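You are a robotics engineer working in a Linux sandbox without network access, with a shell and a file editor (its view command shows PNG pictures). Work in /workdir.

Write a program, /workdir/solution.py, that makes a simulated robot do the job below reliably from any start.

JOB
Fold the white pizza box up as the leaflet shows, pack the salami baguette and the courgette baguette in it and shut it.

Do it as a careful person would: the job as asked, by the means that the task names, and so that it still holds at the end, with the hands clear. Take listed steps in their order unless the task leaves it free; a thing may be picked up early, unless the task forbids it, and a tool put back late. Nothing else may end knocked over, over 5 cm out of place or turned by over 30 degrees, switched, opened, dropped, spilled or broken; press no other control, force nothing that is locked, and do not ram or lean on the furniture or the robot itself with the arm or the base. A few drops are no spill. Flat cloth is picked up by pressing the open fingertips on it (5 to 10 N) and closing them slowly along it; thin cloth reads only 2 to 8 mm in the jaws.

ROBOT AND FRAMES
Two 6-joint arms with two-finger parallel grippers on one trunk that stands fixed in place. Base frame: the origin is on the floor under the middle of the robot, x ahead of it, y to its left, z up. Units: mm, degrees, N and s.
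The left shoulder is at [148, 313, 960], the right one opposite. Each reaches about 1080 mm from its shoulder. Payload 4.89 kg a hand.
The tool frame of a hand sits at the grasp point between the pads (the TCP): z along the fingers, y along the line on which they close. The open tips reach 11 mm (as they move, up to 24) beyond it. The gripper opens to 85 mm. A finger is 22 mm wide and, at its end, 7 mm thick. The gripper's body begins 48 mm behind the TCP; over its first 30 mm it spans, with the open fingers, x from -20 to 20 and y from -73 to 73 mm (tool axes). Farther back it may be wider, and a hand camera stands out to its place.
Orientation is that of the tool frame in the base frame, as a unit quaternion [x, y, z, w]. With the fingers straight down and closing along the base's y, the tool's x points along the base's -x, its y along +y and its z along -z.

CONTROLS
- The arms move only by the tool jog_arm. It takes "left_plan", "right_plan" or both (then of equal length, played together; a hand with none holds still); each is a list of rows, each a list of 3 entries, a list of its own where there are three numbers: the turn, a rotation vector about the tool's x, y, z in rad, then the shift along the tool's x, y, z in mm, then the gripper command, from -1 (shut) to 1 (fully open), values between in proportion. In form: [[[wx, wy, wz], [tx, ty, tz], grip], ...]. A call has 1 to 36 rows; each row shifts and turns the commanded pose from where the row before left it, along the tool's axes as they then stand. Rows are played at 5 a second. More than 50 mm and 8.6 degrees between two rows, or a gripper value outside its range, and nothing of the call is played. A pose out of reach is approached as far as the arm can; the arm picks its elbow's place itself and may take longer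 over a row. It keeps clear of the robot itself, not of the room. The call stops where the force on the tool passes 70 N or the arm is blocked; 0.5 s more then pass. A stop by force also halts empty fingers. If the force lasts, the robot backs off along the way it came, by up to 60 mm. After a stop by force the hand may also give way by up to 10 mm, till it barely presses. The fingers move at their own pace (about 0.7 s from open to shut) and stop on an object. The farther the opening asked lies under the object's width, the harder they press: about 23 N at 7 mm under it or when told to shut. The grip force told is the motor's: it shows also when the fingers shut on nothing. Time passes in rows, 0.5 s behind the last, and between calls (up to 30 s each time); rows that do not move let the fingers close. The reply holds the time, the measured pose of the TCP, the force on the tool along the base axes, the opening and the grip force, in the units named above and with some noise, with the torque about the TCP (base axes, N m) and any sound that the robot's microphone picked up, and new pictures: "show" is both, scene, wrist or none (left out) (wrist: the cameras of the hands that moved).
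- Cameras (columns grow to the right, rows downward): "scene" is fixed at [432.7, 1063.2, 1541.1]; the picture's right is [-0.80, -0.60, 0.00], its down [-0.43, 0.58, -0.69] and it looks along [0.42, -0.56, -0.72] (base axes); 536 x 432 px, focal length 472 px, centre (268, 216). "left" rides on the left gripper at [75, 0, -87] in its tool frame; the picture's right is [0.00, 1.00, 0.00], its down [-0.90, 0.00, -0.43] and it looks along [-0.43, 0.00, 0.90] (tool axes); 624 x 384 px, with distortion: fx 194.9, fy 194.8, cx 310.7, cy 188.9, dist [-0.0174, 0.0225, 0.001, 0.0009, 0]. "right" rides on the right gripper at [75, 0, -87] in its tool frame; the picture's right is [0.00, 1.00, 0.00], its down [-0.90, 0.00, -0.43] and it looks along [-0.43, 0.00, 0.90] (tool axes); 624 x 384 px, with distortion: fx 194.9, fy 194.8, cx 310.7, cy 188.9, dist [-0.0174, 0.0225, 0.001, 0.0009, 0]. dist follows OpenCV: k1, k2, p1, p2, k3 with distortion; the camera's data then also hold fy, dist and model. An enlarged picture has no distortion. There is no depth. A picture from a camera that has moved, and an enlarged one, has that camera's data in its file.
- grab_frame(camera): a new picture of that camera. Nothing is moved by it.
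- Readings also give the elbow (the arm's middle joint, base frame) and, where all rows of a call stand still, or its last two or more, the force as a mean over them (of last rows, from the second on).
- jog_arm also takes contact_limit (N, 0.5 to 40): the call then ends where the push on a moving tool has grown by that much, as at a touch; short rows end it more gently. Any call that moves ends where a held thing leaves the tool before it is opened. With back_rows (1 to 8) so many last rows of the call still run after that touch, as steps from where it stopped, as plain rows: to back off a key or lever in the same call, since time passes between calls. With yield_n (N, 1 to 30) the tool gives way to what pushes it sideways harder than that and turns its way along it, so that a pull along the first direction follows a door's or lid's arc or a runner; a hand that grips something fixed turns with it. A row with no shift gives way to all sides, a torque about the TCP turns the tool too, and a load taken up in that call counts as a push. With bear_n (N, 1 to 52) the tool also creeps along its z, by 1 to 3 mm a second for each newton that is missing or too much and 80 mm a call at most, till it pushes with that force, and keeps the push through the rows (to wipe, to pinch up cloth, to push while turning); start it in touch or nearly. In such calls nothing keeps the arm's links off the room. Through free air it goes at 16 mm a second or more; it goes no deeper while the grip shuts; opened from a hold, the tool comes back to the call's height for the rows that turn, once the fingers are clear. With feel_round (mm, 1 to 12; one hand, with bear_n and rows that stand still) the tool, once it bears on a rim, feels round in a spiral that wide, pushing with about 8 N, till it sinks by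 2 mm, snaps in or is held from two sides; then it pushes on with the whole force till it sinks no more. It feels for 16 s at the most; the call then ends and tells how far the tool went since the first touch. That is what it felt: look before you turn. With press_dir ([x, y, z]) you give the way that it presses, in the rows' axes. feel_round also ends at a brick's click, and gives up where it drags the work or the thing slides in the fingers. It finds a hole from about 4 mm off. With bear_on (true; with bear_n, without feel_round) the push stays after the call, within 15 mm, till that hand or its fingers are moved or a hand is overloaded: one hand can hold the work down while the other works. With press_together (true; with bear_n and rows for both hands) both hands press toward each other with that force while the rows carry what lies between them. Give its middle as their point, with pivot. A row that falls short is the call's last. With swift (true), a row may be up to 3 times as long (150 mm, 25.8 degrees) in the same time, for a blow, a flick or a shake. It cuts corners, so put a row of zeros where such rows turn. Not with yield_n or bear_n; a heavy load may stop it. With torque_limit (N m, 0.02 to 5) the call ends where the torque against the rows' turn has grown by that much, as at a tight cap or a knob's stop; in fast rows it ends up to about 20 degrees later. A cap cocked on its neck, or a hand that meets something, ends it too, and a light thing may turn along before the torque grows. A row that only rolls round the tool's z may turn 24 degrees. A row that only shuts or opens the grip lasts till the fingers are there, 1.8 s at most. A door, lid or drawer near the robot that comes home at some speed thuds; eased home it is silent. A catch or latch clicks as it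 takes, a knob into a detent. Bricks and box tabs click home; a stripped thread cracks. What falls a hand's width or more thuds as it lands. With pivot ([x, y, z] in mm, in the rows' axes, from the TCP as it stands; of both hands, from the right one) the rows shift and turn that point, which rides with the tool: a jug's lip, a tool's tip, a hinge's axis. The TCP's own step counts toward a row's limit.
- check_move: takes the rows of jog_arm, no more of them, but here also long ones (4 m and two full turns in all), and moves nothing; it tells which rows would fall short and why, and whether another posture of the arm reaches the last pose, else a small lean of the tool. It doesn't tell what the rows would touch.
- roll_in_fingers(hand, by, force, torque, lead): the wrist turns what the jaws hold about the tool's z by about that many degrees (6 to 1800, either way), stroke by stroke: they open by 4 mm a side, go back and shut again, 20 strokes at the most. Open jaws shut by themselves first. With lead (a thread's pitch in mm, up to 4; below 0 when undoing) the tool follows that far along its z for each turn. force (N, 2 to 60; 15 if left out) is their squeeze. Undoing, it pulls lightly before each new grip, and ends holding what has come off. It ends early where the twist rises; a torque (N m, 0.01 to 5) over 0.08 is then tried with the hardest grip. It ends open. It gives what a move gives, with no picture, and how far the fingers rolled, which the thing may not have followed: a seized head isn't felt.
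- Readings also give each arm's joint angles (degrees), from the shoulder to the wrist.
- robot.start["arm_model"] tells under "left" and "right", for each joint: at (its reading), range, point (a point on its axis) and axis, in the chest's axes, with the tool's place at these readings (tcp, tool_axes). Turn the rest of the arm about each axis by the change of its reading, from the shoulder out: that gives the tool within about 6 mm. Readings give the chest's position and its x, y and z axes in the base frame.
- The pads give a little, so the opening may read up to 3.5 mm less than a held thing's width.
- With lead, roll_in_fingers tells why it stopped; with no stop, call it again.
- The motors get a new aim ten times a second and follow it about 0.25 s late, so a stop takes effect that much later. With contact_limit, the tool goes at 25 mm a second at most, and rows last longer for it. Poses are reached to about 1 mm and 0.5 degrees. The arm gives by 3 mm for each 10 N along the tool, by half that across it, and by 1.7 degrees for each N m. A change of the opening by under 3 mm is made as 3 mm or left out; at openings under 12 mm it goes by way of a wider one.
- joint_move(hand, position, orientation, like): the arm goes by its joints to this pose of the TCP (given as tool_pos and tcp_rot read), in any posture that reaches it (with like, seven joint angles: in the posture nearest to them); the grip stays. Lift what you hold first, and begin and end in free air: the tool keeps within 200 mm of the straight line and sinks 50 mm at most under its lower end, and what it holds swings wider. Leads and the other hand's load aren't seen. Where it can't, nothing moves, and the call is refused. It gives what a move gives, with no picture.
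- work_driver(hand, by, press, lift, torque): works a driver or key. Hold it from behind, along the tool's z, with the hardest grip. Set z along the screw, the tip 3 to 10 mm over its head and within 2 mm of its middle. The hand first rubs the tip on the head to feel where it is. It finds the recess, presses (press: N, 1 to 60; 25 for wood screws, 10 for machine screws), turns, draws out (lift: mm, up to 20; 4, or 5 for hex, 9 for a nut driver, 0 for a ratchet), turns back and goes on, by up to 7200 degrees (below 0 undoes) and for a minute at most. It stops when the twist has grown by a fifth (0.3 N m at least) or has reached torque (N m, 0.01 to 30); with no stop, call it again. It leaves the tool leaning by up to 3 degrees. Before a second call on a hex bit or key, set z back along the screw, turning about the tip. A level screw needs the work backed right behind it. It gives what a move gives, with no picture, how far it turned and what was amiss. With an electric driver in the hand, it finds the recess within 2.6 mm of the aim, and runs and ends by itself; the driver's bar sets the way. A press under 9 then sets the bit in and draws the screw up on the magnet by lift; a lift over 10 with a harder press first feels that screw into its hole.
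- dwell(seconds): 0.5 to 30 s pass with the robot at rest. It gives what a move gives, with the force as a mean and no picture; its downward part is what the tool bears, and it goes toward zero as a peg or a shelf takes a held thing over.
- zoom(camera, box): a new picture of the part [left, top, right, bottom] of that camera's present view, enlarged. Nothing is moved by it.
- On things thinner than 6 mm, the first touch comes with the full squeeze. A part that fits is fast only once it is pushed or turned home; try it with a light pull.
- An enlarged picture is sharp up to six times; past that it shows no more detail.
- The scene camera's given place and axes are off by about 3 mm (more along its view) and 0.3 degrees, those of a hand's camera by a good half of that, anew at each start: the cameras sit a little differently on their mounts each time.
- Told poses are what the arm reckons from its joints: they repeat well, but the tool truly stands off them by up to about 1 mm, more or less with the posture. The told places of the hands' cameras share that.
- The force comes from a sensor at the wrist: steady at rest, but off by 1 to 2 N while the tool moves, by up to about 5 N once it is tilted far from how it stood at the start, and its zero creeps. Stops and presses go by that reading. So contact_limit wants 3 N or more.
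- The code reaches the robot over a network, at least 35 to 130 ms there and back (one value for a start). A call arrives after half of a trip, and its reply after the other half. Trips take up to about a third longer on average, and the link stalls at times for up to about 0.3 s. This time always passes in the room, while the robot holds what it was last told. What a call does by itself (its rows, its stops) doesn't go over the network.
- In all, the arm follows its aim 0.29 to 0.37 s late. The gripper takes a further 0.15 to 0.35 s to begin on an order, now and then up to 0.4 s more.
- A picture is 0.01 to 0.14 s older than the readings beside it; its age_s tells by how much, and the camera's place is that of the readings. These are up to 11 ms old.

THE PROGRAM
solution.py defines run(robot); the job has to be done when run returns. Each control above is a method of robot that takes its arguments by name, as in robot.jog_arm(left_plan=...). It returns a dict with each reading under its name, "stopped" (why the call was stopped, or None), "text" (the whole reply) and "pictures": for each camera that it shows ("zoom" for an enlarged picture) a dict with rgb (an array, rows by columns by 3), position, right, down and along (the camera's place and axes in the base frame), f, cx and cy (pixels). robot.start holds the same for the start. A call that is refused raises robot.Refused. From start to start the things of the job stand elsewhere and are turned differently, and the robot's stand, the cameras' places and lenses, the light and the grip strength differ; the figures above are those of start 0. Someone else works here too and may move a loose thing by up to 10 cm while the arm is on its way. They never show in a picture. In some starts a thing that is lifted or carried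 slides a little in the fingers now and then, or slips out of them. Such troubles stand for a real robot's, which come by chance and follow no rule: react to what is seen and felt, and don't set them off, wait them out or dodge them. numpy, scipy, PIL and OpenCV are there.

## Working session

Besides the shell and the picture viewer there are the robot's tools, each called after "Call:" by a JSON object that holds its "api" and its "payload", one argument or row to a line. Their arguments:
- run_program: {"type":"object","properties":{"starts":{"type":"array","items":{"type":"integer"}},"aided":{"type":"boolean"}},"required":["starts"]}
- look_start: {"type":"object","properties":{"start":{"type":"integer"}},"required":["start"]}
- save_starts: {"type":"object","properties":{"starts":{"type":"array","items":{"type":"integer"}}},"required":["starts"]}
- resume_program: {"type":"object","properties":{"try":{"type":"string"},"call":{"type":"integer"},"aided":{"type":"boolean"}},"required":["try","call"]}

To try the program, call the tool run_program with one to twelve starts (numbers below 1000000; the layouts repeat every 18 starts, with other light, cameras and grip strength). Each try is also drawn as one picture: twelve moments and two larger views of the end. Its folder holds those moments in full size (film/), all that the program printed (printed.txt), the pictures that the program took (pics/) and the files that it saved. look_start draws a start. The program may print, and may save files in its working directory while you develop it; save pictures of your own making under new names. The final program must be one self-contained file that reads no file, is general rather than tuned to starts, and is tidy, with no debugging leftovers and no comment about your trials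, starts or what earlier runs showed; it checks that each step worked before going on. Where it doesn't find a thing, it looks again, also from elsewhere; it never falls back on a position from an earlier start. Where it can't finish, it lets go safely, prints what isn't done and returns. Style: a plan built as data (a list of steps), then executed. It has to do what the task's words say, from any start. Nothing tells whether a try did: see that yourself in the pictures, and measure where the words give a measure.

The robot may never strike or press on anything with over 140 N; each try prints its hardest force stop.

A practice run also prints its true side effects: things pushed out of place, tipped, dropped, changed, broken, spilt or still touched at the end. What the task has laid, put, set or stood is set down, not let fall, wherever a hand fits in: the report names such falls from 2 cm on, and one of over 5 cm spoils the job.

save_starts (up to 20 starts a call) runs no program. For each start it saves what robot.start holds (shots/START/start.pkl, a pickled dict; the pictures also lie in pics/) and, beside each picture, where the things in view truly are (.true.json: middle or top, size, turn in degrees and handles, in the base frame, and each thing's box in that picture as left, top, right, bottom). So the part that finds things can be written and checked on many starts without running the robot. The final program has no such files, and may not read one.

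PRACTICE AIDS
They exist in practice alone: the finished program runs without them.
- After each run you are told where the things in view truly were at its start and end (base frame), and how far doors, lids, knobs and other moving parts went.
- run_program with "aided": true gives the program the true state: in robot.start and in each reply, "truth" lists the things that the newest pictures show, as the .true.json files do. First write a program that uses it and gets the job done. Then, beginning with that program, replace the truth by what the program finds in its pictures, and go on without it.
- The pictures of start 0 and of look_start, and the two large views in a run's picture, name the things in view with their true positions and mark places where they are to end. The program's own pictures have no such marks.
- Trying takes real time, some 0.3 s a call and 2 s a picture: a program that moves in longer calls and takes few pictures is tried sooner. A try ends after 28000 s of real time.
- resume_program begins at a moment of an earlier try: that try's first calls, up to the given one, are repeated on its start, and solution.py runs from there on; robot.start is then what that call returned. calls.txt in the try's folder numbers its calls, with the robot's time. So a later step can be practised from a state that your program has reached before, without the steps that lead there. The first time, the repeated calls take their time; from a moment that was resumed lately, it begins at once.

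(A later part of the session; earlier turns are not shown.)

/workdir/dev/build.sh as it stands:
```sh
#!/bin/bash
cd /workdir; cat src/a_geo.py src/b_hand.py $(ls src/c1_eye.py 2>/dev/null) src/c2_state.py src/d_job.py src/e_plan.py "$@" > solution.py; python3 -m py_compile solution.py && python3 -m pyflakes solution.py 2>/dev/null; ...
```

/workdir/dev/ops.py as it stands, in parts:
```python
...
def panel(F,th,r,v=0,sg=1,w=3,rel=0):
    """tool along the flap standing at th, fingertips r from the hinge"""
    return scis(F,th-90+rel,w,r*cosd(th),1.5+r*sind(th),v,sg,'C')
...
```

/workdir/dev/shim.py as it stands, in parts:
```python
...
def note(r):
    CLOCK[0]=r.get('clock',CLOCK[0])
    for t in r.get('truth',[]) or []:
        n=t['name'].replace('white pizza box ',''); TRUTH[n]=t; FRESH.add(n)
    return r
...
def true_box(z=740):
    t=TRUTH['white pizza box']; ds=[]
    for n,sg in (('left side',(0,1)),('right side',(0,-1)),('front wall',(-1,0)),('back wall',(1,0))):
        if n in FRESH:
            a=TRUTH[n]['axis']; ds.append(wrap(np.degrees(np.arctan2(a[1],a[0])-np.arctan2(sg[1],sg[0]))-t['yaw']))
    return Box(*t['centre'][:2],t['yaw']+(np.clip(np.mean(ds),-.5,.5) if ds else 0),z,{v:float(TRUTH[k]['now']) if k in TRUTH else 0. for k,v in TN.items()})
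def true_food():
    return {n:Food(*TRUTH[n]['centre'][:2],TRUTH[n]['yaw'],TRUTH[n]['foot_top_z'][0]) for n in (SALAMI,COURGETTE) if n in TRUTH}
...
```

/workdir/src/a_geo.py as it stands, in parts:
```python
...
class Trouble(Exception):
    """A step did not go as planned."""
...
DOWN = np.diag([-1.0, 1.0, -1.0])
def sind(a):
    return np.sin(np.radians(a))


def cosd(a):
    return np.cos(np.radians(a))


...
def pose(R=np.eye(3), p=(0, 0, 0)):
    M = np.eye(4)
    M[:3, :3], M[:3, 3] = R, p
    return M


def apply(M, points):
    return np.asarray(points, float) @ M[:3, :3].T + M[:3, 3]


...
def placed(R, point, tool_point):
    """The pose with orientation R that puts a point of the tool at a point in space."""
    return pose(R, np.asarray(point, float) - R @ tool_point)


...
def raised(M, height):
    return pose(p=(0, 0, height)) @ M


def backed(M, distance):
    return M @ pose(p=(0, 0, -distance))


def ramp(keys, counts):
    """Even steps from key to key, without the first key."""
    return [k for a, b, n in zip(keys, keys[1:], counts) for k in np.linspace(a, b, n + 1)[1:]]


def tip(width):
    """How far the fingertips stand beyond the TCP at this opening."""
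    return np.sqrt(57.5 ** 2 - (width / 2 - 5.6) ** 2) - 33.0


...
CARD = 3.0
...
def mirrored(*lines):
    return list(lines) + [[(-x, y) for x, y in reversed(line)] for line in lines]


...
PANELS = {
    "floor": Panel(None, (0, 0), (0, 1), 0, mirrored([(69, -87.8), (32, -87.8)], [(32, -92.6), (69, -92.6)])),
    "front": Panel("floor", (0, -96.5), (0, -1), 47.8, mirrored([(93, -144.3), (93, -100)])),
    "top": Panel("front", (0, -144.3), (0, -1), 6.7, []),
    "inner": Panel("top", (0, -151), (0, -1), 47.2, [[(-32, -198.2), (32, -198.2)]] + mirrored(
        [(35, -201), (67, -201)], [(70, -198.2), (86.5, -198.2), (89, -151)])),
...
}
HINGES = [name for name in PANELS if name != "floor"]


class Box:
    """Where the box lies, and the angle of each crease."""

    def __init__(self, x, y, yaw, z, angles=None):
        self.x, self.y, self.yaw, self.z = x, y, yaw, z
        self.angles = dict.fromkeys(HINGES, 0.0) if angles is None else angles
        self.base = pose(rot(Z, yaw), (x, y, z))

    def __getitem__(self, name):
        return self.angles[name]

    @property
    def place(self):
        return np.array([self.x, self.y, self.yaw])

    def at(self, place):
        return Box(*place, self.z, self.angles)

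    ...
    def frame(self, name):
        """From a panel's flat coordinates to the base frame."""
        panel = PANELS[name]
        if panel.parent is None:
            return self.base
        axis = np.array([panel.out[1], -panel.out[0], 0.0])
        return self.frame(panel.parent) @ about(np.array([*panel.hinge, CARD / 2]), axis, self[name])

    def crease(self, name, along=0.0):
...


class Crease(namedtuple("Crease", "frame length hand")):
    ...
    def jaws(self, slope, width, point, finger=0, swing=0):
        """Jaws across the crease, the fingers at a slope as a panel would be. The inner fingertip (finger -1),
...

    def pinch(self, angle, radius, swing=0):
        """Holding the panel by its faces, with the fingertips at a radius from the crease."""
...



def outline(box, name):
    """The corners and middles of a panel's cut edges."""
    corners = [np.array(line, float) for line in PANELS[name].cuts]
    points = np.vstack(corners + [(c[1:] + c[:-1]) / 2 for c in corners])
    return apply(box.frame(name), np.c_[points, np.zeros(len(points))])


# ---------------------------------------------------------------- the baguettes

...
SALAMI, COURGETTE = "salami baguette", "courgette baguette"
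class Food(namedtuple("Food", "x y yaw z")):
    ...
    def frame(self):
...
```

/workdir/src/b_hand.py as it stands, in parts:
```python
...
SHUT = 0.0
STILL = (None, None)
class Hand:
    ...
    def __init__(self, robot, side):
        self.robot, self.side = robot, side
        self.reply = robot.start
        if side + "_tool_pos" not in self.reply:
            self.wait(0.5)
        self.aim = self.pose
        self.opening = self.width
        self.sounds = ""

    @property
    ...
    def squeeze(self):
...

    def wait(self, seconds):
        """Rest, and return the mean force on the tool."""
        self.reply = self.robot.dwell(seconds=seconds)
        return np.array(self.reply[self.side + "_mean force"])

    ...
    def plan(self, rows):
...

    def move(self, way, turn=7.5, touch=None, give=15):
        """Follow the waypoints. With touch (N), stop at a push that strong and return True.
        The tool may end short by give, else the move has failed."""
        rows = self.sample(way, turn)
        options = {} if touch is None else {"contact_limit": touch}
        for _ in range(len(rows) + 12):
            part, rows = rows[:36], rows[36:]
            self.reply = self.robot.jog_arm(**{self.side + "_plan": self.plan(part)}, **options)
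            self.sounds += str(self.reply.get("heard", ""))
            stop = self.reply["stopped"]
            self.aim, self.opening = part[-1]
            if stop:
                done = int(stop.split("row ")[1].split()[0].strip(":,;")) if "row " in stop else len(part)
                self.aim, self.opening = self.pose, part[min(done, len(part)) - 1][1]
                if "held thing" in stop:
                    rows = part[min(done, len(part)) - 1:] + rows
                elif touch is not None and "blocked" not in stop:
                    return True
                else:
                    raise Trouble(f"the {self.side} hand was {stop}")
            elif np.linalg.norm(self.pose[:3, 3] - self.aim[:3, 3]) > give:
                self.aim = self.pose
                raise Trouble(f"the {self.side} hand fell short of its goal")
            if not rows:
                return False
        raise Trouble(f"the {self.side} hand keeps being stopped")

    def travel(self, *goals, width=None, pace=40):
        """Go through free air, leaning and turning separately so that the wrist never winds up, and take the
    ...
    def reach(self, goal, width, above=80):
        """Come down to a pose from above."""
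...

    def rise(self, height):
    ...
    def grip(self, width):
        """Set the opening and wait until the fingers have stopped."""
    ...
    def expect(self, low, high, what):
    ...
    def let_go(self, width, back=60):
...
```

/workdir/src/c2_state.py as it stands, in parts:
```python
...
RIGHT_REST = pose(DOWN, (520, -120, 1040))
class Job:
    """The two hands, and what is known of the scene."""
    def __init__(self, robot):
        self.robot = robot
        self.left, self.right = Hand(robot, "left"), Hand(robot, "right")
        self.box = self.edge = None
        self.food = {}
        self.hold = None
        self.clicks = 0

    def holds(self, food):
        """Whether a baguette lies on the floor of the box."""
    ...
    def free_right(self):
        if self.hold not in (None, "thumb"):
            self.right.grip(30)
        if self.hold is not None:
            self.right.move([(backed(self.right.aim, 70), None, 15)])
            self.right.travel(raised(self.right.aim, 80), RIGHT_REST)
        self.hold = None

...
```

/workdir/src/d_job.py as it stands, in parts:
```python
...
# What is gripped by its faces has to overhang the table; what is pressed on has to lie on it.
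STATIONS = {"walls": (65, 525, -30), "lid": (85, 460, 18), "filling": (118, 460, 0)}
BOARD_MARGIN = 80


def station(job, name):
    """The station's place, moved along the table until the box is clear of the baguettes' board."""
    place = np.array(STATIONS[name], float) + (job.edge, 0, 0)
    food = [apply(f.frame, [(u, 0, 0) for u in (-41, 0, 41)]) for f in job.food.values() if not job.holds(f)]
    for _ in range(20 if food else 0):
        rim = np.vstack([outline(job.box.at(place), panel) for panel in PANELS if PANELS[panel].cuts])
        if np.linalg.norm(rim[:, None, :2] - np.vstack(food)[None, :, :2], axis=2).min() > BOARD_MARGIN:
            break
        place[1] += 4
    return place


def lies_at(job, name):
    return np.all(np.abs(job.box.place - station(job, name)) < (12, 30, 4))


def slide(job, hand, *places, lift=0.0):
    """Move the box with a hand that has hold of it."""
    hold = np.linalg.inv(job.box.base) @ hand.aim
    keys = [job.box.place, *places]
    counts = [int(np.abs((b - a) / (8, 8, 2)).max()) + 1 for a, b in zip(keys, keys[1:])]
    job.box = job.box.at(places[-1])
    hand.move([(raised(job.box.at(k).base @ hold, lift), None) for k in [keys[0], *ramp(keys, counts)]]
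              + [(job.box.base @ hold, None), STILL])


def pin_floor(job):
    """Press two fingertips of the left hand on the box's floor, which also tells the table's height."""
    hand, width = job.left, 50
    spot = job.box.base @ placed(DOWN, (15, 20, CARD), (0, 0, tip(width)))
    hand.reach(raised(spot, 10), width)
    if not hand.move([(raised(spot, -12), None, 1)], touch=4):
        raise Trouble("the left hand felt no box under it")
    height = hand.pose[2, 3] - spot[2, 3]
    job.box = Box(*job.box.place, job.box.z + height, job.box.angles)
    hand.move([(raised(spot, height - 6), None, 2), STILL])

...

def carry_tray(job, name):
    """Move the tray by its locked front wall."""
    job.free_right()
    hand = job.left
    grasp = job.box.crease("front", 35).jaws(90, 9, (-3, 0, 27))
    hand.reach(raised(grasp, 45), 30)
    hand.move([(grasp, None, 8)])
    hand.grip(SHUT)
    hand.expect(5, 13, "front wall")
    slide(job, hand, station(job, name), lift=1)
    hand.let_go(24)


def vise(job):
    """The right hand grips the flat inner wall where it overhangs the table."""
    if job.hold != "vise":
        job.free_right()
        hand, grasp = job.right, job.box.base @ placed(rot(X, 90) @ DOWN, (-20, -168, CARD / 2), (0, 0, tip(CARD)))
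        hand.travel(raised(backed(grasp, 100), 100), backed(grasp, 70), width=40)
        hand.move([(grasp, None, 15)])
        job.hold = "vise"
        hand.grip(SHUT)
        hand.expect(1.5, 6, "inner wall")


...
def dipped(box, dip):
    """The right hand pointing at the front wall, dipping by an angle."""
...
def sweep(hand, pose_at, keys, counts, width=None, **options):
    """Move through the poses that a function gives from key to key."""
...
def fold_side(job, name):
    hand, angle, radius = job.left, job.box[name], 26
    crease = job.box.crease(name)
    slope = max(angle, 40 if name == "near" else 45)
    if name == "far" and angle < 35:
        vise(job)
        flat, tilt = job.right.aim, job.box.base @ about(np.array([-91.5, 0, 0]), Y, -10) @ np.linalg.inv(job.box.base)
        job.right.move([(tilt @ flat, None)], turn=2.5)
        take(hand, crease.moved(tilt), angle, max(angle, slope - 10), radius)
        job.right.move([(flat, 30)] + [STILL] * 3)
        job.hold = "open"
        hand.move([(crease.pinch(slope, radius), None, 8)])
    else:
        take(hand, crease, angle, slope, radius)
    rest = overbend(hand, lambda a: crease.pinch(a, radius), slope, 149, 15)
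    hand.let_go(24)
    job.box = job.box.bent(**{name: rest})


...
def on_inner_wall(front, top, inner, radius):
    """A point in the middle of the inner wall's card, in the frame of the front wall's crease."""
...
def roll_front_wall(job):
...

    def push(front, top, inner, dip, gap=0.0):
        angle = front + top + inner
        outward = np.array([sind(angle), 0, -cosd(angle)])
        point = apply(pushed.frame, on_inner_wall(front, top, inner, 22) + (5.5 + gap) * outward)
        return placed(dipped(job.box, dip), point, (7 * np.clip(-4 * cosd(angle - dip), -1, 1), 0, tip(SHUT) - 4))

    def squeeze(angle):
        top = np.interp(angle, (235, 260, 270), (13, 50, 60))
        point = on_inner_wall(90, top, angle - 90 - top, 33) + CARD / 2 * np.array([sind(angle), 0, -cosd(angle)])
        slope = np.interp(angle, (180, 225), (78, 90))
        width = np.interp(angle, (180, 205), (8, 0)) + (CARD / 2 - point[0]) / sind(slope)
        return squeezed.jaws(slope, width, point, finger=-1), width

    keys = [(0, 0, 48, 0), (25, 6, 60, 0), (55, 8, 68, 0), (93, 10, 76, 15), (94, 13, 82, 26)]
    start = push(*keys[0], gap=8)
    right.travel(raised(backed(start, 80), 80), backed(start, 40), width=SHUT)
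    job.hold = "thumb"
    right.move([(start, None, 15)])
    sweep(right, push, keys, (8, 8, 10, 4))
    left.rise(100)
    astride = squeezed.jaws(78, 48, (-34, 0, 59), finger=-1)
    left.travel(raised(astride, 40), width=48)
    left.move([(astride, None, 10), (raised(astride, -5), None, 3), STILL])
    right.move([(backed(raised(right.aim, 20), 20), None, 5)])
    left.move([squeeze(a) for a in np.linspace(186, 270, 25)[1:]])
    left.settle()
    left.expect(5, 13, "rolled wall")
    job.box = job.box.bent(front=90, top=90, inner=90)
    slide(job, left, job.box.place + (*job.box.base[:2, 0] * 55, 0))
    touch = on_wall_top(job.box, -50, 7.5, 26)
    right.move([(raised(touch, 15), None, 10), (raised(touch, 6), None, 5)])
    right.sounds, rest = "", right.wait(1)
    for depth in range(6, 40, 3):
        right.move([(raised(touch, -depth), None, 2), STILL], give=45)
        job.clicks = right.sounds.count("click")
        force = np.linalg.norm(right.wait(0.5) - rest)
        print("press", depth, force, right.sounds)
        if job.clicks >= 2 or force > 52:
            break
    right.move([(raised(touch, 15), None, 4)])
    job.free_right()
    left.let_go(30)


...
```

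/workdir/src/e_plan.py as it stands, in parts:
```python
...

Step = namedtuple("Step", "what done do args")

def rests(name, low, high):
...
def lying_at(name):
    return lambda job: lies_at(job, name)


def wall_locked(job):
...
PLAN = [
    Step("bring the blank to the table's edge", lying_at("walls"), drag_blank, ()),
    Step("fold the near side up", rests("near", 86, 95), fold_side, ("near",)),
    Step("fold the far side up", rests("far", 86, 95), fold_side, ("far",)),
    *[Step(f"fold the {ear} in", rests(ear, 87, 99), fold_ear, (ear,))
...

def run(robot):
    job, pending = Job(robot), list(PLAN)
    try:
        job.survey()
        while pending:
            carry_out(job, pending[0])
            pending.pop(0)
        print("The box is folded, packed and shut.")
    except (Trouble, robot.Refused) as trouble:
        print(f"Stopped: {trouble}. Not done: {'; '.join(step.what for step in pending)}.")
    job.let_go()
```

View /workdir/runs/040_start0/film.png

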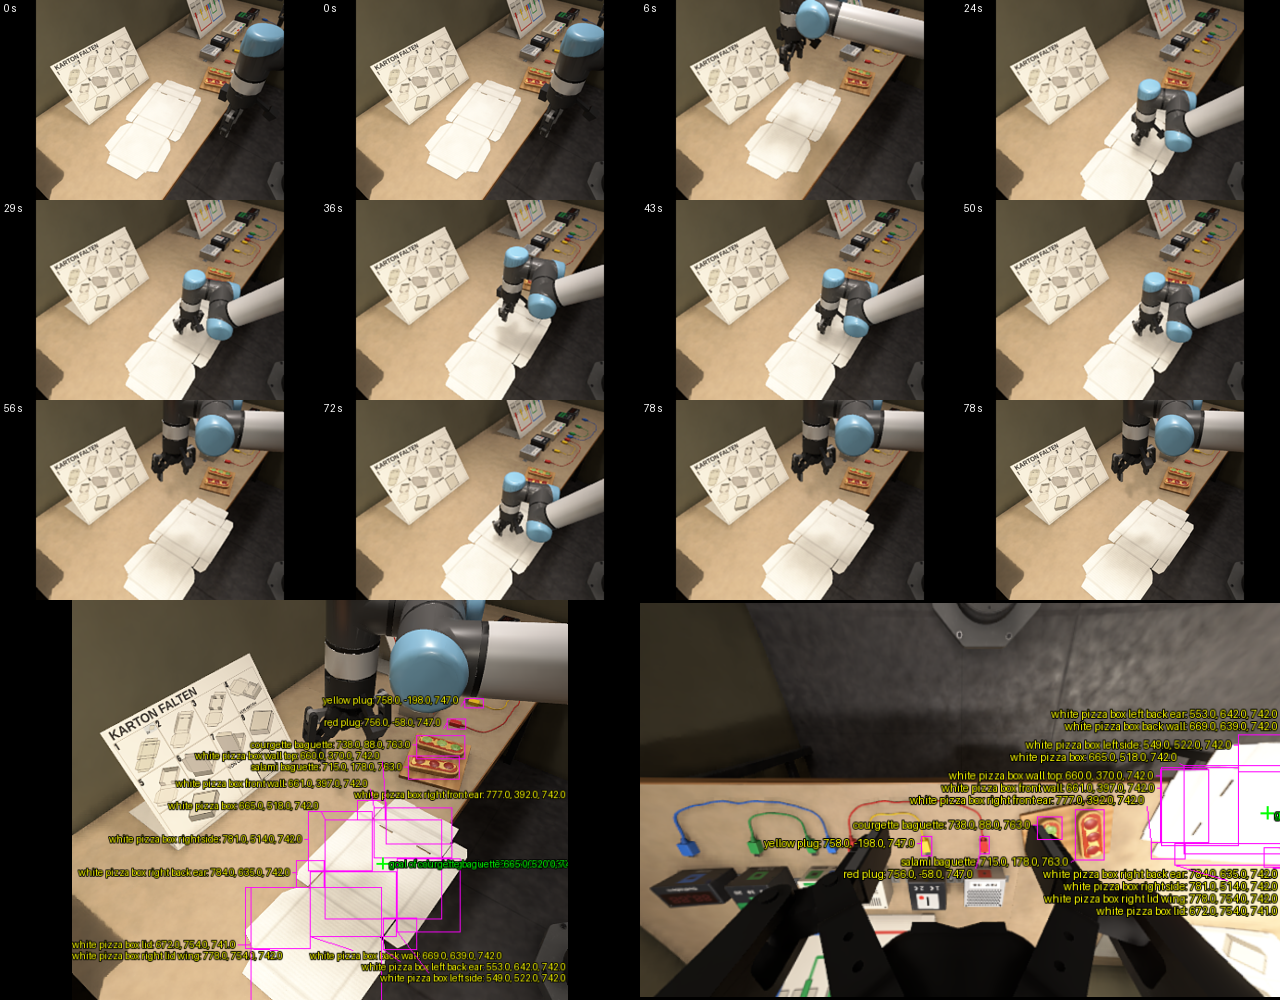

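```bash
cd /workdir && cat runs/040_start0/calls.txt | head -20; grep -l "drag(b" runs/*/solution.py | head -0; for d in runs/01[0-9]* runs/02[0-2]*; do if tail -30 $d/solution.py | grep -q "drag(b"; then echo $d; head -3 $d/printed.txt | cut -c1-200; fi; done 2>/dev/null | head -40
```

```text
1 0.1 s grab_frame
2 1.6 s jog_arm
3 4.5 s jog_arm
4 5.6 s dwell
5 5.7 s zoom
6 7.8 s jog_arm
7 9.3 s jog_arm
8 13.0 s jog_arm
9 15.7 s jog_arm
10 23.6 s jog_arm
11 28.4 s jog_arm
12 29.5 s jog_arm
13 30.6 s jog_arm
14 33.1 s jog_arm
15 34.2 s dwell
16 34.3 s zoom
17 36.4 s jog_arm
18 38.0 s jog_arm
19 41.4 s jog_arm
20 43.1 s jog_arm
runs/016_start15
STOPPED stopped in row 33 (left hand): the held thing left the tool; the commanded pose is now the
dragged t=8.3 F [-0.6, 0.3, 0.3] w 59.1 [([700.0, 521.0, 741.0], -12.0, 0)] 
gripped t=16.6 F [1.7, 0.9, 5.0] w 3.2 [([704.0, 521.0, 741.0], -12.0, 0)] LS=38 RS=1
```

```bash
cd /workdir && python3 - <<'EOF'
p='src/d_job.py'; s=open(p).read()
a=s.index("STATIONS = "); b=s.index("def vise(job):")
s=s[:a]+'''STATIONS = {"walls": (65, 525, -30), "lid": (85, 460, 18), "filling": (118, 460, 0)}
BOARD_REACH = (95, 70)  # how far round a baguette its board may reach, with a margin


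def clear_y(job, places):
    """The least y at which the box is clear of the baguettes' board in all these places."""
    rim = np.vstack([apply(job.box.at((x, 0, yaw)).frame(name), EDGES[name].points)
                     for x, _, yaw in places for name in EDGES])
    boards = [np.linalg.inv(food.frame) for food in job.food.values() if not job.holds(food)]
    for y in max(place[1] for place in places) + np.arange(0, 100, 4):
        if not any(np.all(np.abs(apply(board, rim + y * Y)[:, :2]) < BOARD_REACH, axis=1).any() for board in boards):
            break
    return y


def station(job, name):
    x, y, yaw = STATIONS[name]
    return np.array([job.edge + x, clear_y(job, [(job.edge + x, y, yaw)]), yaw])


def slide(job, hand, goal, lift=0.0, pace=8):
    """Move the box, round the board, with a hand that has hold of it."""
    start = job.box.place
    lane = clear_y(job, np.linspace(start, goal, 7))
    keys = [start, goal]
    if lane > max(start[1], goal[1]):
        keys[1:1] = [np.array([x, lane, yaw]) for x, _, yaw in keys]
    counts = [int(np.abs((b - a) / (pace, pace, 2)).max()) + 1 for a, b in zip(keys, keys[1:])]
    hold = np.linalg.inv(job.box.base) @ hand.aim
    job.box = job.box.at(goal)
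    hand.move([(raised(job.box.at(k).base @ hold, lift), None) for k in [start, *ramp(keys, counts)]]
              + [(job.box.base @ hold, None), STILL])


def pin_floor(job):
    """Press two fingertips of the left hand on the box's floor, which also tells the table's height."""
    hand, width = job.left, 50
    spot = job.box.base @ placed(DOWN, (15, 20, CARD - 0.5), (0, 0, tip(width)))
    hand.reach(raised(spot, 10), width)
    if not hand.move([(raised(spot, -12), None, 1)], touch=4):
        raise Trouble("the left hand felt no box under it")
    height = hand.pose[2, 3] - spot[2, 3]
    job.box = Box(*job.box.place, job.box.z + height, job.box.angles)
    hand.move([(raised(spot, height - 6), None, 2), STILL])


def near_crease(box):
    """The near side's crease, at the end where it comes closest to the robot."""
    return box.crease("near", np.clip(-8 * box.yaw, -55, 55))


def overhang(job):
    return job.edge - near_crease(job.box).frame[0, 3]


def drag_blank(job):
    """Pull the flat blank under two fingertips until its near side overhangs the table."""
    x, y, yaw = job.box.place + (overhang(job) - 6, 0, 0)
    pin_floor(job)
    slide(job, job.left, np.array([x, clear_y(job, [(x, max(y, 480), yaw)]), yaw]), pace=4)
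    job.left.rise(60)


def carry(job, name):
    """Move the box to a station by a standing wall."""
    job.free_right()
    hand, box = job.left, job.box
    if wall_locked(job):
        grasp, thickness = box.crease("front", 35).jaws(90, 9, (-3, 0, 27)), (5, 13)
    else:
        grasp, thickness = box.crease("near").pinch(box["near"], 24), (1.5, 6)
    hand.reach(backed(grasp, 45), 30)
    hand.move([(grasp, None, 8)])
    hand.grip(SHUT)
    hand.expect(*thickness, "wall")
    slide(job, hand, station(job, name), lift=1)
    hand.let_go(24)


'''+s[b:]
s=s.replace('''    crease = job.box.crease(name)
    slope = max(angle, 40''','''    crease = near_crease(job.box) if name == "near" else job.box.crease(name)
    slope = max(angle, 40''')
open(p,'w').write(s)
p='src/a_geo.py'; s=open(p).read()
a=s.index("def outline("); b=s.index("# ---------------------------------------------------------------- the baguettes")
s=s[:a]+s[b:]
s=s.replace('''HINGES = [name for name in PANELS if name != "floor"]
''','''HINGES = [name for name in PANELS if name != "floor"]
Edge = namedtuple("Edge", "points outward")


def sample_cuts(lines, spacing=4.0):
    """Points along cut edges, which run clockwise round their panel, and the way out of it at each."""
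    points, outward = [], []
    for line in lines:
        for a, b in zip(np.array(line, float), np.array(line[1:], float)):
            length = np.linalg.norm(b - a)
            count = max(1, int(length / spacing))
            points += [(*(a + (b - a) * (k + 0.5) / count), 0) for k in range(count)]
            outward += [((a - b)[1] / length, (b - a)[0] / length, 0)] * count
    return Edge(np.array(points), np.array(outward))


EDGES = {name: sample_cuts(panel.cuts) for name, panel in PANELS.items() if panel.cuts}
''')
open(p,'w').write(s)
p='src/e_plan.py'; s=open(p).read()
s=s.replace('''    return lambda job: lies_at(job, name)
''','''    return lambda job: np.all(np.abs(job.box.place - station(job, name)) < (10, 30, 4))


def side_overhangs(job):
    return -4 < overhang(job) < 30
''')
s=s.replace('''    Step("bring the blank to the table's edge", lying_at("walls"), drag_blank, ()),
    Step("fold the near side up", rests("near", 86, 95), fold_side, ("near",)),
''','''    Step("bring the blank to the table's edge", side_overhangs, drag_blank, ()),
    Step("fold the near side up", rests("near", 86, 95), fold_side, ("near",)),
    Step("turn the blank toward the right hand", lying_at("walls"), carry, ("walls",)),
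''').replace("carry_tray","carry")
open(p,'w').write(s)
EOF
dev/build.sh dev/shim.py; python3 - <<'EOF'
exec(open('/workdir/src/a_geo.py').read())
for yaw in (-28,0,18):
    b=Box(0,0,yaw,0); print(yaw,[np.round(b.crease('near',a).frame[:2,3]) for a in (-55,55)])
for n,e in EDGES.items():
    c=e.points.mean(0); print(n,len(e.points),np.round(np.unique(np.round(e.outward[:,:2],1),axis=0),1).tolist()[:5])
EOF
```

```text
-28 [array([-55.,  92.]), array([-107.,   -6.])]
0 [array([-92.,  55.]), array([-92., -55.])]
18 [array([-104.,   24.]), array([-70., -81.])]
floor 36 [[0.0, -1.0], [0.0, 1.0]]
front 22 [[-1.0, 0.0], [1.0, 0.0]]
inner 62 [[-1.0, 0.1], [0.0, 1.0], [1.0, 0.1]]
back 22 [[-1.0, 0.0], [1.0, 0.0]]
flap 55 [[-1.0, -0.3], [0.0, -1.0], [1.0, -0.3]]
near 47 [[1.0, 0.0]]
near front ear 36 [[-1.0, 0.0], [0.0, 1.0], [0.9, 0.4], [1.0, 0.0]]
near back ear 34 [[-1.0, 0.0], [0.0, -1.0], [0.9, -0.4], [1.0, 0.0]]
near wing 51 [[0.3, 0.9], [0.4, -0.9], [0.6, 0.8], [0.7, 0.7], [0.9, 0.4]]
far 47 [[-1.0, 0.0]]
far front ear 36 [[-1.0, 0.0], [-0.9, 0.4], [0.0, 1.0], [1.0, 0.0]]
far back ear 34 [[-1.0, 0.0], [-0.9, -0.4], [0.0, -1.0], [1.0, 0.0]]
far wing 51 [[-1.0, 0.0], [-0.9, 0.4], [-0.9, 0.5], [-0.7, 0.7], [-0.6, 0.8]]
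```

```bash
cd /workdir && python3 - <<'EOF'
p='src/a_geo.py'; s=open(p).read()
s=s.replace("((a - b)[1] / length, (b - a)[0] / length, 0)","((b - a)[1] / length, (a - b)[0] / length, 0)").replace("which run clockwise","which run anticlockwise")
s=s.replace("mirrored([(69, -87.8), (32, -87.8)], [(32, -92.6), (69, -92.6)])","mirrored([(32, -87.8), (69, -87.8)], [(69, -92.6), (32, -92.6)])")
open(p,'w').write(s)
EOF
dev/build.sh dev/shim.py
```

```text
(no output)
```

Call:
{"api": "run_program", "payload": {
  "starts": [0],
  "aided": true
}}

```text
start 0: the program ran to its end; ended at 570 s after 245 calls; force stops 0; side effects: none; picture: runs/041_start0/film.png
truly, at the start (base frame, mm): white pizza box middle [843.0, 476.0, 741.0], turned 8.0 degrees; salami baguette middle [715.0, 178.0, 763.0], turned -161.0 degrees; white pizza box inside top [843.0, 478.0, 743.0], turned 8.0 degrees; courgette baguette middle [738.0, 88.0, 763.0], turned -169.0 degrees; white pizza box left back ear middle [711.0, 578.0, 741.0], turned to 0.0 degrees (shut 90.0, open 0.0); white pizza box left lid wing middle [703.0, 697.0, 741.0], turned to 0.0 degrees (shut 90.0, open 0.0); red plug middle [756.0, -58.0, 747.0], turned -81.0 degrees; white pizza box left side middle [729.0, 459.0, 741.0], turned to 0.0 degrees (shut 90.0, open 0.0); serving board middle [727.0, 134.0, 746.0], turned -166.0 degrees; yellow plug middle [758.0, -198.0, 747.0], turned -81.0 degrees; white pizza box lid middle [808.0, 710.0, 741.0], turned to 0.0 degrees (shut 90.0, open 0.0); white pizza box back wall middle [825.0, 595.0, 741.0], turned to -0.0 degrees (shut 90.0, open 0.0)
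truly, at the end (base frame, mm): white pizza box middle [713.0, 495.0, 742.0], turned -30.0 degrees; salami baguette middle [715.0, 178.0, 763.0], turned -161.0 degrees; white pizza box inside top [714.0, 497.0, 743.0], turned -30.0 degrees; courgette baguette middle [738.0, 88.0, 763.0], turned -169.0 degrees; white pizza box right back ear middle [815.0, 543.0, 766.0], turned to 90.7 degrees (shut 90.0, open 0.0); white pizza box right side middle [792.0, 449.0, 766.0], turned to 89.7 degrees (shut 90.0, open 0.0); white pizza box left back ear middle [704.0, 608.0, 766.0], turned to 90.2 degrees (shut 90.0, open 0.0); white pizza box back wall middle [774.0, 600.0, 741.0], turned to -0.0 degrees (shut 90.0, open 0.0); white pizza box wall top middle [666.0, 415.0, 789.0], turned to 92.6 degrees (shut 90.0, open 0.0); white pizza box left side middle [634.0, 541.0, 766.0], turned to 89.7 degrees (shut 90.0, open 0.0); white pizza box right front ear middle [720.0, 383.0, 766.0], turned to 89.6 degrees (shut 90.0, open 0.0); white pizza box inner wall middle [668.0, 418.0, 766.0], turned to 86.5 degrees (shut 90.0, open 0.0); white pizza box front wall middle [664.0, 412.0, 766.0], turned to 89.4 degrees (shut 90.0, open 0.0); white pizza box lid middle [832.0, 699.0, 741.0], turned to 0.0 degrees (shut 90.0, open 0.0); white pizza box left front ear middle [612.0, 446.0, 766.0], turned to 89.6 degrees (shut 90.0, open 0.0); white pizza box right lid wing middle [925.0, 649.0, 742.0], turned to 0.2 degrees (shut 90.0, open 0.0)
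truly, parts that move: white pizza box left back ear turns from 90 (shut) to 0 (open) degrees: 0 at the start, -25.3 to 151.6 on the way, 90.2 at the end; white pizza box left lid wing turns from 90 (shut) to 0 (open) degrees: 0 at the start, 0 to 1.4 on the way, 1.3 at the end; white pizza box left side turns from 90 (shut) to 0 (open) degrees: 0 at the start, 0 to 146.5 on the way, 89.7 at the end; white pizza box lid turns from 90 (shut) to 0 (open) degrees: 0 at the start, 0 to 0.6 on the way, 0 at the end; white pizza box back wall turns from 90 (shut) to 0 (open) degrees: -0 at the start, -0.4 to 2.9 on the way, -0 at the end; white pizza box right back ear turns from 90 (shut) to 0 (open) degrees: 0 at the start, -24.1 to 152.5 on the way, 90.7 at the end; white pizza box right side turns from 90 (shut) to 0 (open) degrees: 0 at the start, 0 to 146.1 on the way, 89.7 at the end; white pizza box right lid wing turns from 90 (shut) to 0 (open) degrees: 0 at the start, 0 to 0.2 on the way, 0.2 at the end
id flap', 'right lid wing']
[158] t=405 (668.0 522.0 -31.5 z739.9) near=88 far=87 nfe=91 nbe=90 ffe=90 fbe=91 inner=44 tilt 0 ['inner wall', 'left lid wing', 'lid flap', 'wall top']
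   [161] STOP stopped in row 13 (left hand): the force on the tool changed by as muc
press 6 9.891137447230223 
press 9 13.534969523423392 
press 12 18.186945867847083 
   [185] heard click, click
press 15 19.822817660463915 
press 18 23.803894639323204 
press 21 26.504105342380452 
press 24 29.209739813973012 
press 27 33.328715846848944 
press 30 38.501253226356155 
press 33 43.393661979602506 
press 36 46.44966523022529 
press 39 50.72757238425667 
   [204] right hand out of reach, approached as far as the arm can row 3 (row 3: the arm would meet the other arm; short by 3.0 mm and 0.0 degrees)
Trying to fold the front wall up and roll it over into its slots: the right hand fell short of its goal.
[213] t=503 (712.0 494.0 -30.2 z740.0) near=90 far=90 nfe=90 nbe=90 ffe=90 fbe=91 front=89 top=93 inner=86 tilt 0 ['left lid wing', 'lid flap']
   [216] STOP stopped in row 14 (left hand): the force on the tool changed by as muc
   [220] STOP stopped in row 11 (right hand): the arm was blocked (forearm on someth
Trying to fold the front wall up and roll it over into its slots: the right hand was stopped in row 11 (right hand): the arm was blocked (forearm on something outside); the commanded pose is now the measured one.
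[229] t=537 (712.0 495.0 -30.2 z739.8) near=90 far=90 nfe=90 nbe=90 ffe=90 fbe=91 front=89 top=93 inner=86 tilt 0 ['left lid wing', 'lid flap']
   [232] STOP stopped in row 14 (left hand): the force on the tool changed by as muc
   [236] STOP stopped in row 12 (right hand): the arm was blocked (forearm on someth
Trying to fold the front wall up and roll it over into its slots: the right hand was stopped in row 12 (right hand): the arm was blocked (forearm on something outside); the commanded pose is now the measured one.
[245] t=570 (713.0 495.0 -30.2 z739.9) near=90 far=90 nfe=90 nbe=90 ffe=90 fbe=91 front=89 top=93 inner=86 tilt 0 ['left lid wing', 'lid flap']
Stopped: could not fold the front wall up and roll it over into its slots. Not done: fold the front wall up and roll it over into its slots; turn the tray for the lid; raise the back wall and the lid; fold the near wing; fold the far wing; fold the flap; put the box fully on the table; press the near wing square; press the far wing square; pack the salami baguette; pack the courgette baguette; shut the lid.
```

```bash
cd /workdir && head -30 runs/041_start0/printed.txt | cut -c1-220; sed -n 158,222p runs/041_start0/calls.txt | tr '\n' ';'
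```

```text
[5] t=6 (843.0 476.0 8.5 z740.0)  tilt 0 ['inner wall', 'left front ear', 'lid flap', 'right front ear', 'wall top']
   [8] STOP stopped in row 15 (left hand): the force on the tool changed by as muc
[15] t=32 (697.0 479.0 5.5 z739.9)  tilt 0 ['inner wall', 'left front ear', 'lid flap', 'wall top']
   [18] STOP stopped in row 14 (left hand): the force on the tool changed by as muc
[25] t=50 (686.0 480.0 5.1 z739.9)  tilt 0 ['inner wall', 'left front ear', 'lid flap', 'wall top']
[39] t=96 (686.0 480.0 5.1 z739.9) near=88 nfe=-11 nbe=-12 tilt 0 ['inner wall', 'left front ear', 'lid flap', 'wall top']
[51] t=121 (661.0 525.0 -29.9 z739.9) near=87 nfe=-11 nbe=-12 tilt 0 ['inner wall', 'left front ear', 'lid flap', 'wall top']
[72] t=182 (662.0 524.0 -29.9 z739.9) near=87 far=87 nfe=-11 nbe=-12 ffe=-10 fbe=-11 tilt 0 ['left lid wing', 'lid flap', 'right lid wing']
[95] t=241 (664.0 523.0 -30.7 z739.9) near=87 far=87 nfe=-11 nbe=-12 ffe=90 fbe=-11 tilt 0 ['left lid wing', 'lid flap', 'right lid wing']
[110] t=283 (664.0 523.0 -30.7 z739.9) near=87 far=87 nfe=-11 nbe=-12 ffe=90 fbe=91 tilt 0 ['left lid wing', 'lid flap', 'right lid wing']
[125] t=324 (664.0 523.0 -30.7 z739.9) near=88 far=87 nfe=-11 nbe=90 ffe=90 fbe=91 tilt 0 ['left lid wing', 'lid flap', 'right lid wing']
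[140] t=366 (666.0 522.0 -31.5 z739.9) near=88 far=87 nfe=91 nbe=90 ffe=90 fbe=91 tilt 0 ['left lid wing', 'lid flap', 'right lid wing']
[158] t=405 (668.0 522.0 -31.5 z739.9) near=88 far=87 nfe=91 nbe=90 ffe=90 fbe=91 inner=44 tilt 0 ['inner wall', 'left lid wing', 'lid flap', 'wall top']
   [161] STOP stopped in row 13 (left hand): the force on the tool changed by as muc
press 6 9.891137447230223 
press 9 13.534969523423392 
press 12 18.186945867847083 
   [185] heard click, click
press 15 19.822817660463915 
press 18 23.803894639323204 
press 21 26.504105342380452 
press 24 29.209739813973012 
press 27 33.328715846848944 
press 30 38.501253226356155 
press 33 43.393661979602506 
press 36 46.44966523022529 
press 39 50.72757238425667 
   [204] right hand out of reach, approached as far as the arm can row 3 (row 3: the arm would meet the other arm; short by 3.0 mm and 0.0 degrees)
Trying to fold the front wall up and roll it over into its slots: the right hand fell short of its goal.
[213] t=503 (712.0 494.0 -30.2 z740.0) near=90 far=90 nfe=90 nbe=90 ffe=90 fbe=91 front=89 top=93 inner=86 tilt 0 ['left lid wing', 'lid flap']
158 404.6 s zoom;159 406.8 s jog_arm;160 408.3 s jog_arm;161 411.4 s jog_arm;162 413.2 s jog_arm;163 417.7 s jog_arm;164 419.0 s jog_arm;165 426.0 s jog_arm;166 427.8 s jog_arm;167 429.3 s jog_arm;168 430.8 s jog_arm;169 433.2 s jog_arm;170 435.3 s jog_arm;171 441.5 s jog_arm;172 442.6 s dwell;173 443.6 s dwell;174 444.7 s dwell;175 447.2 s jog_arm;176 449.8 s jog_arm;177 451.3 s dwell;178 453.4 s jog_arm;179 454.5 s dwell;180 455.8 s jog_arm;181 456.9 s dwell;182 458.2 s jog_arm;183 459.3 s dwell;184 460.6 s jog_arm;185 461.7 s dwell;186 463.0 s jog_arm;187 464.1 s dwell;188 465.4 s jog_arm;189 466.4 s dwell;190 467.8 s jog_arm;191 468.8 s dwell;192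 470.2 s jog_arm;193 471.2 s dwell;194 472.6 s jog_arm;195 473.6 s dwell;196 474.9 s jog_arm;197 476.0 s dwell;198 477.3 s jog_arm;199 478.4 s dwell;200 479.7 s jog_arm;201 480.8 s dwell;202 484.3 s jog_arm;203 486.1 s jog_arm;204 487.4 s jog_arm;205 489.3 s jog_arm;206 490.4 s dwell;207 491.9 s jog_arm;208 493.6 s jog_arm;209 495.4 s jog_arm;210 499.1 s jog_arm;211 501.7 s jog_arm;212 502.7 s dwell;213 502.8 s zoom;214 504.9 s jog_arm;215 506.4 s jog_arm;216 509.7 s jog_arm;217 511.5 s jog_arm;218 516.0 s jog_arm;219 517.3 s jog_arm;220 520.2 s jog_arm;221 522.8 s jog_arm;222 523.8 s dwell;
```

View /workdir/runs/041_start0/film.png

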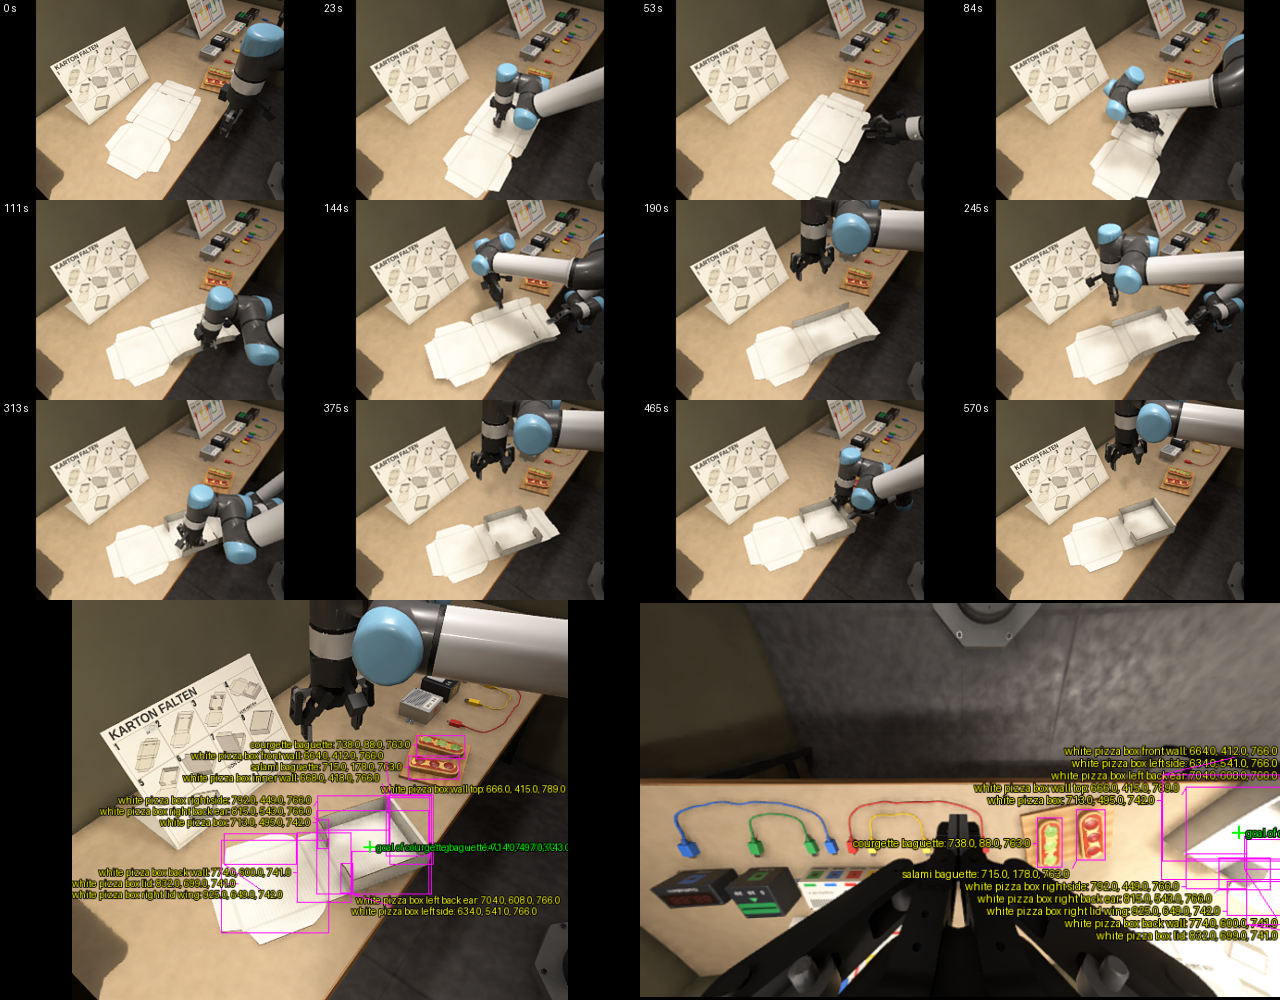

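```bash
cd /workdir && python3 - <<'EOF'
p='src/b_hand.py'; s=open(p).read()
s=s.replace('''        self.reply = robot.start
        if side''','''        self.reply = robot.start
        self.sounds = ""
        if side''').replace('''        self.opening = self.width
        self.sounds = ""
''','''        self.opening = self.width
''')
s=s.replace('''    def wait(self, seconds):
        """Rest, and return the mean force on the tool."""
        self.reply = self.robot.dwell(seconds=seconds)
''','''    def note(self, reply):
        self.reply = reply
        self.sounds += str(reply.get("heard", ""))

    def wait(self, seconds):
        """Rest, and return the mean force on the tool."""
        self.note(self.robot.dwell(seconds=seconds))
''')
s=s.replace('''            self.reply = self.robot.jog_arm(**{self.side + "_plan": self.plan(part)}, **options)
            self.sounds += str(self.reply.get("heard", ""))
''','''            self.note(self.robot.jog_arm(**{self.side + "_plan": self.plan(part)}, **options))
''')
open(p,'w').write(s)
p='src/c2_state.py'; s=open(p).read()
s=s.replace("self.right.travel(raised(self.right.aim, 80), RIGHT_REST)","self.right.travel(backed(raised(self.right.aim, 25), 80), RIGHT_REST)")
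s=s.replace("        self.clicks = 0\n","        self.clicked = False\n")
open(p,'w').write(s)
p='src/d_job.py'; s=open(p).read()
s=s.replace('''def slide(job, hand, goal''','''def lies_at(job, name):
    return np.all(np.abs(job.box.place - station(job, name)) < (12, 30, 5))


def slide(job, hand, goal''')
s=s.replace("job.box.place + (overhang(job) - 6, 0, 0)","job.box.place + (1.06 * (overhang(job) - 10), 0, 0)")
a=s.index("    def push(front"); b=s.index("    def squeeze(angle)")
s=s[:a]+'''    def push(front, top, inner, dip, gap=0.0):
        top, inner, radius = (top, inner, 22) if job.box["top"] + job.box["inner"] < 85 else (0, 0, -17)
        angle = front + top + inner
        outward = np.array([sind(angle), 0, -cosd(angle)])
        point = apply(pushed.frame, on_inner_wall(front, top, inner, radius) + (5.5 + gap) * outward)
        return placed(dipped(job.box, dip), point, (7 * np.clip(-4 * cosd(angle - dip), -1, 1), 0, tip(SHUT) - 4))

'''+s[b:]
s=s.replace('''    start = push(*keys[0], gap=8)
''','''    keys = [k for k in [keys[0], *ramp(keys, (8, 8, 10, 4))] if k[0] > min(job.box["front"], 90) - 10]
    start = push(*keys[0], gap=8)
''').replace("    sweep(right, push, keys, (8, 8, 10, 4))\n","    right.move([(push(*k), None) for k in keys[1:]])\n")
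a=s.index('''    right.sounds, rest = ""'''); b=s.index('''    right.move([(raised(touch, 15), None, 4)])''')
s=s[:a]+'''    right.sounds, unloaded = "", right.wait(1)
    for depth in range(6, 46, 3):
        right.move([(raised(touch, -depth), None, 2), STILL], give=50)
        if np.linalg.norm(right.wait(0.5) - unloaded) > 55 or right.sounds.count("click") >= 2:
            break
    job.clicked = "click" in right.sounds
'''+s[b:]
open(p,'w').write(s)
p='src/e_plan.py'; s=open(p).read()
a=s.index("Step = namedtuple"); b=s.index("def run(robot)")
s=s[:a]+'''Step = namedtuple("Step", "what done station do args")


def rests(name, low, high):
    return lambda job: low <= job.box[name] <= high


def side_overhangs(job):
    return -4 < overhang(job) < 30


def wall_locked(job):
    return job.clicked and job.box["front"] > 80


def packed(name):
    return lambda job: job.holds(job.food[name])


def lid_shut(job):
    return job.box["back"] + job.box["lid"] > 172


PLAN = [
    Step("bring the blank to the table's edge", side_overhangs, None, drag_blank, ()),
    Step("fold the near side up", rests("near", 85, 95), None, fold_side, ("near",)),
    Step("fold the far side up", rests("far", 85, 95), "walls", fold_side, ("far",)),
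    *[Step(f"fold the {ear} in", rests(ear, 87, 99), "walls", fold_ear, (ear,))
      for ear in ("far front ear", "far back ear", "near back ear", "near front ear")],
    Step("crease the inner wall", rests("inner", 35, 100), "walls", crease_inner_wall, ()),
    Step("fold the front wall up and roll it over into its slots", wall_locked, "walls", roll_front_wall, ()),
    Step("raise the back wall and the lid", rests("back", 15, 60), "lid", raise_lid, ()),
    Step("fold the near wing", rests("near wing", 70, 110), "lid", fold_lid_panel, ("near wing", 0, 19, 45, 14, 25, 143)),
    Step("fold the far wing", rests("far wing", 70, 110), "lid", fold_lid_panel, ("far wing", 15, 19, 55, 12, 25, 143)),
    Step("fold the flap", rests("flap", 58, 80), "lid", fold_lid_panel, ("flap", 0, 20, 50, 10, 4, 118)),
    Step("press the near wing square", rests("near wing", 91, 110), "filling", press_wing, ("near wing",)),
    Step("press the far wing square", rests("far wing", 91, 110), "filling", press_wing, ("far wing",)),
    Step("pack the salami baguette", packed(SALAMI), "filling", pack, (SALAMI,)),
    Step("pack the courgette baguette", packed(COURGETTE), "filling", pack, (COURGETTE,)),
    Step("shut the lid", lid_shut, "filling", shut_lid, ()),
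]
TRIES = 5


def carry_out(job, step):
    """Do a step at its station until its test is passed, looking again after every move."""
    for _ in range(TRIES):
        if step.done(job):
            return
        try:
            if step.station and not lies_at(job, step.station):
                carry(job, step.station)
            else:
                step.do(job, *step.args)
        except Trouble as trouble:
            print(f"Trying to {step.what}: {trouble}.")
            job.let_go()
        job.look()
    if not step.done(job):
        raise Trouble(f"could not {step.what}")


'''+s[b:]
open(p,'w').write(s)
EOF
cat > dev/resume.py <<'EOF'

# ---- resume helper
def resume_at(first,edge=595,clicked=False,hold=None,z=739.9,last=None,angles={}):
    global PLAN
    k=[i for i,s in enumerate(PLAN) if first in s.what][0]
    e=None if last is None else [i for i,s in enumerate(PLAN) if last in s.what][0]+1
    PLAN=PLAN[k:e]
    def survey(job):
        note(job.robot.grab_frame(camera='scene'))
        job.box=true_box(z); job.edge=edge; job.clicked=clicked; job.hold=hold
        if hold in ('vise','clamp'): job.right.opening=SHUT
        job.food.update(true_food()); job.look()
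    Job.survey=survey
EOF
echo 'resume_at("fold the front wall")' > /tmp/r.py; dev/build.sh dev/shim.py dev/resume.py /tmp/r.py
```

```text
(no output)
```

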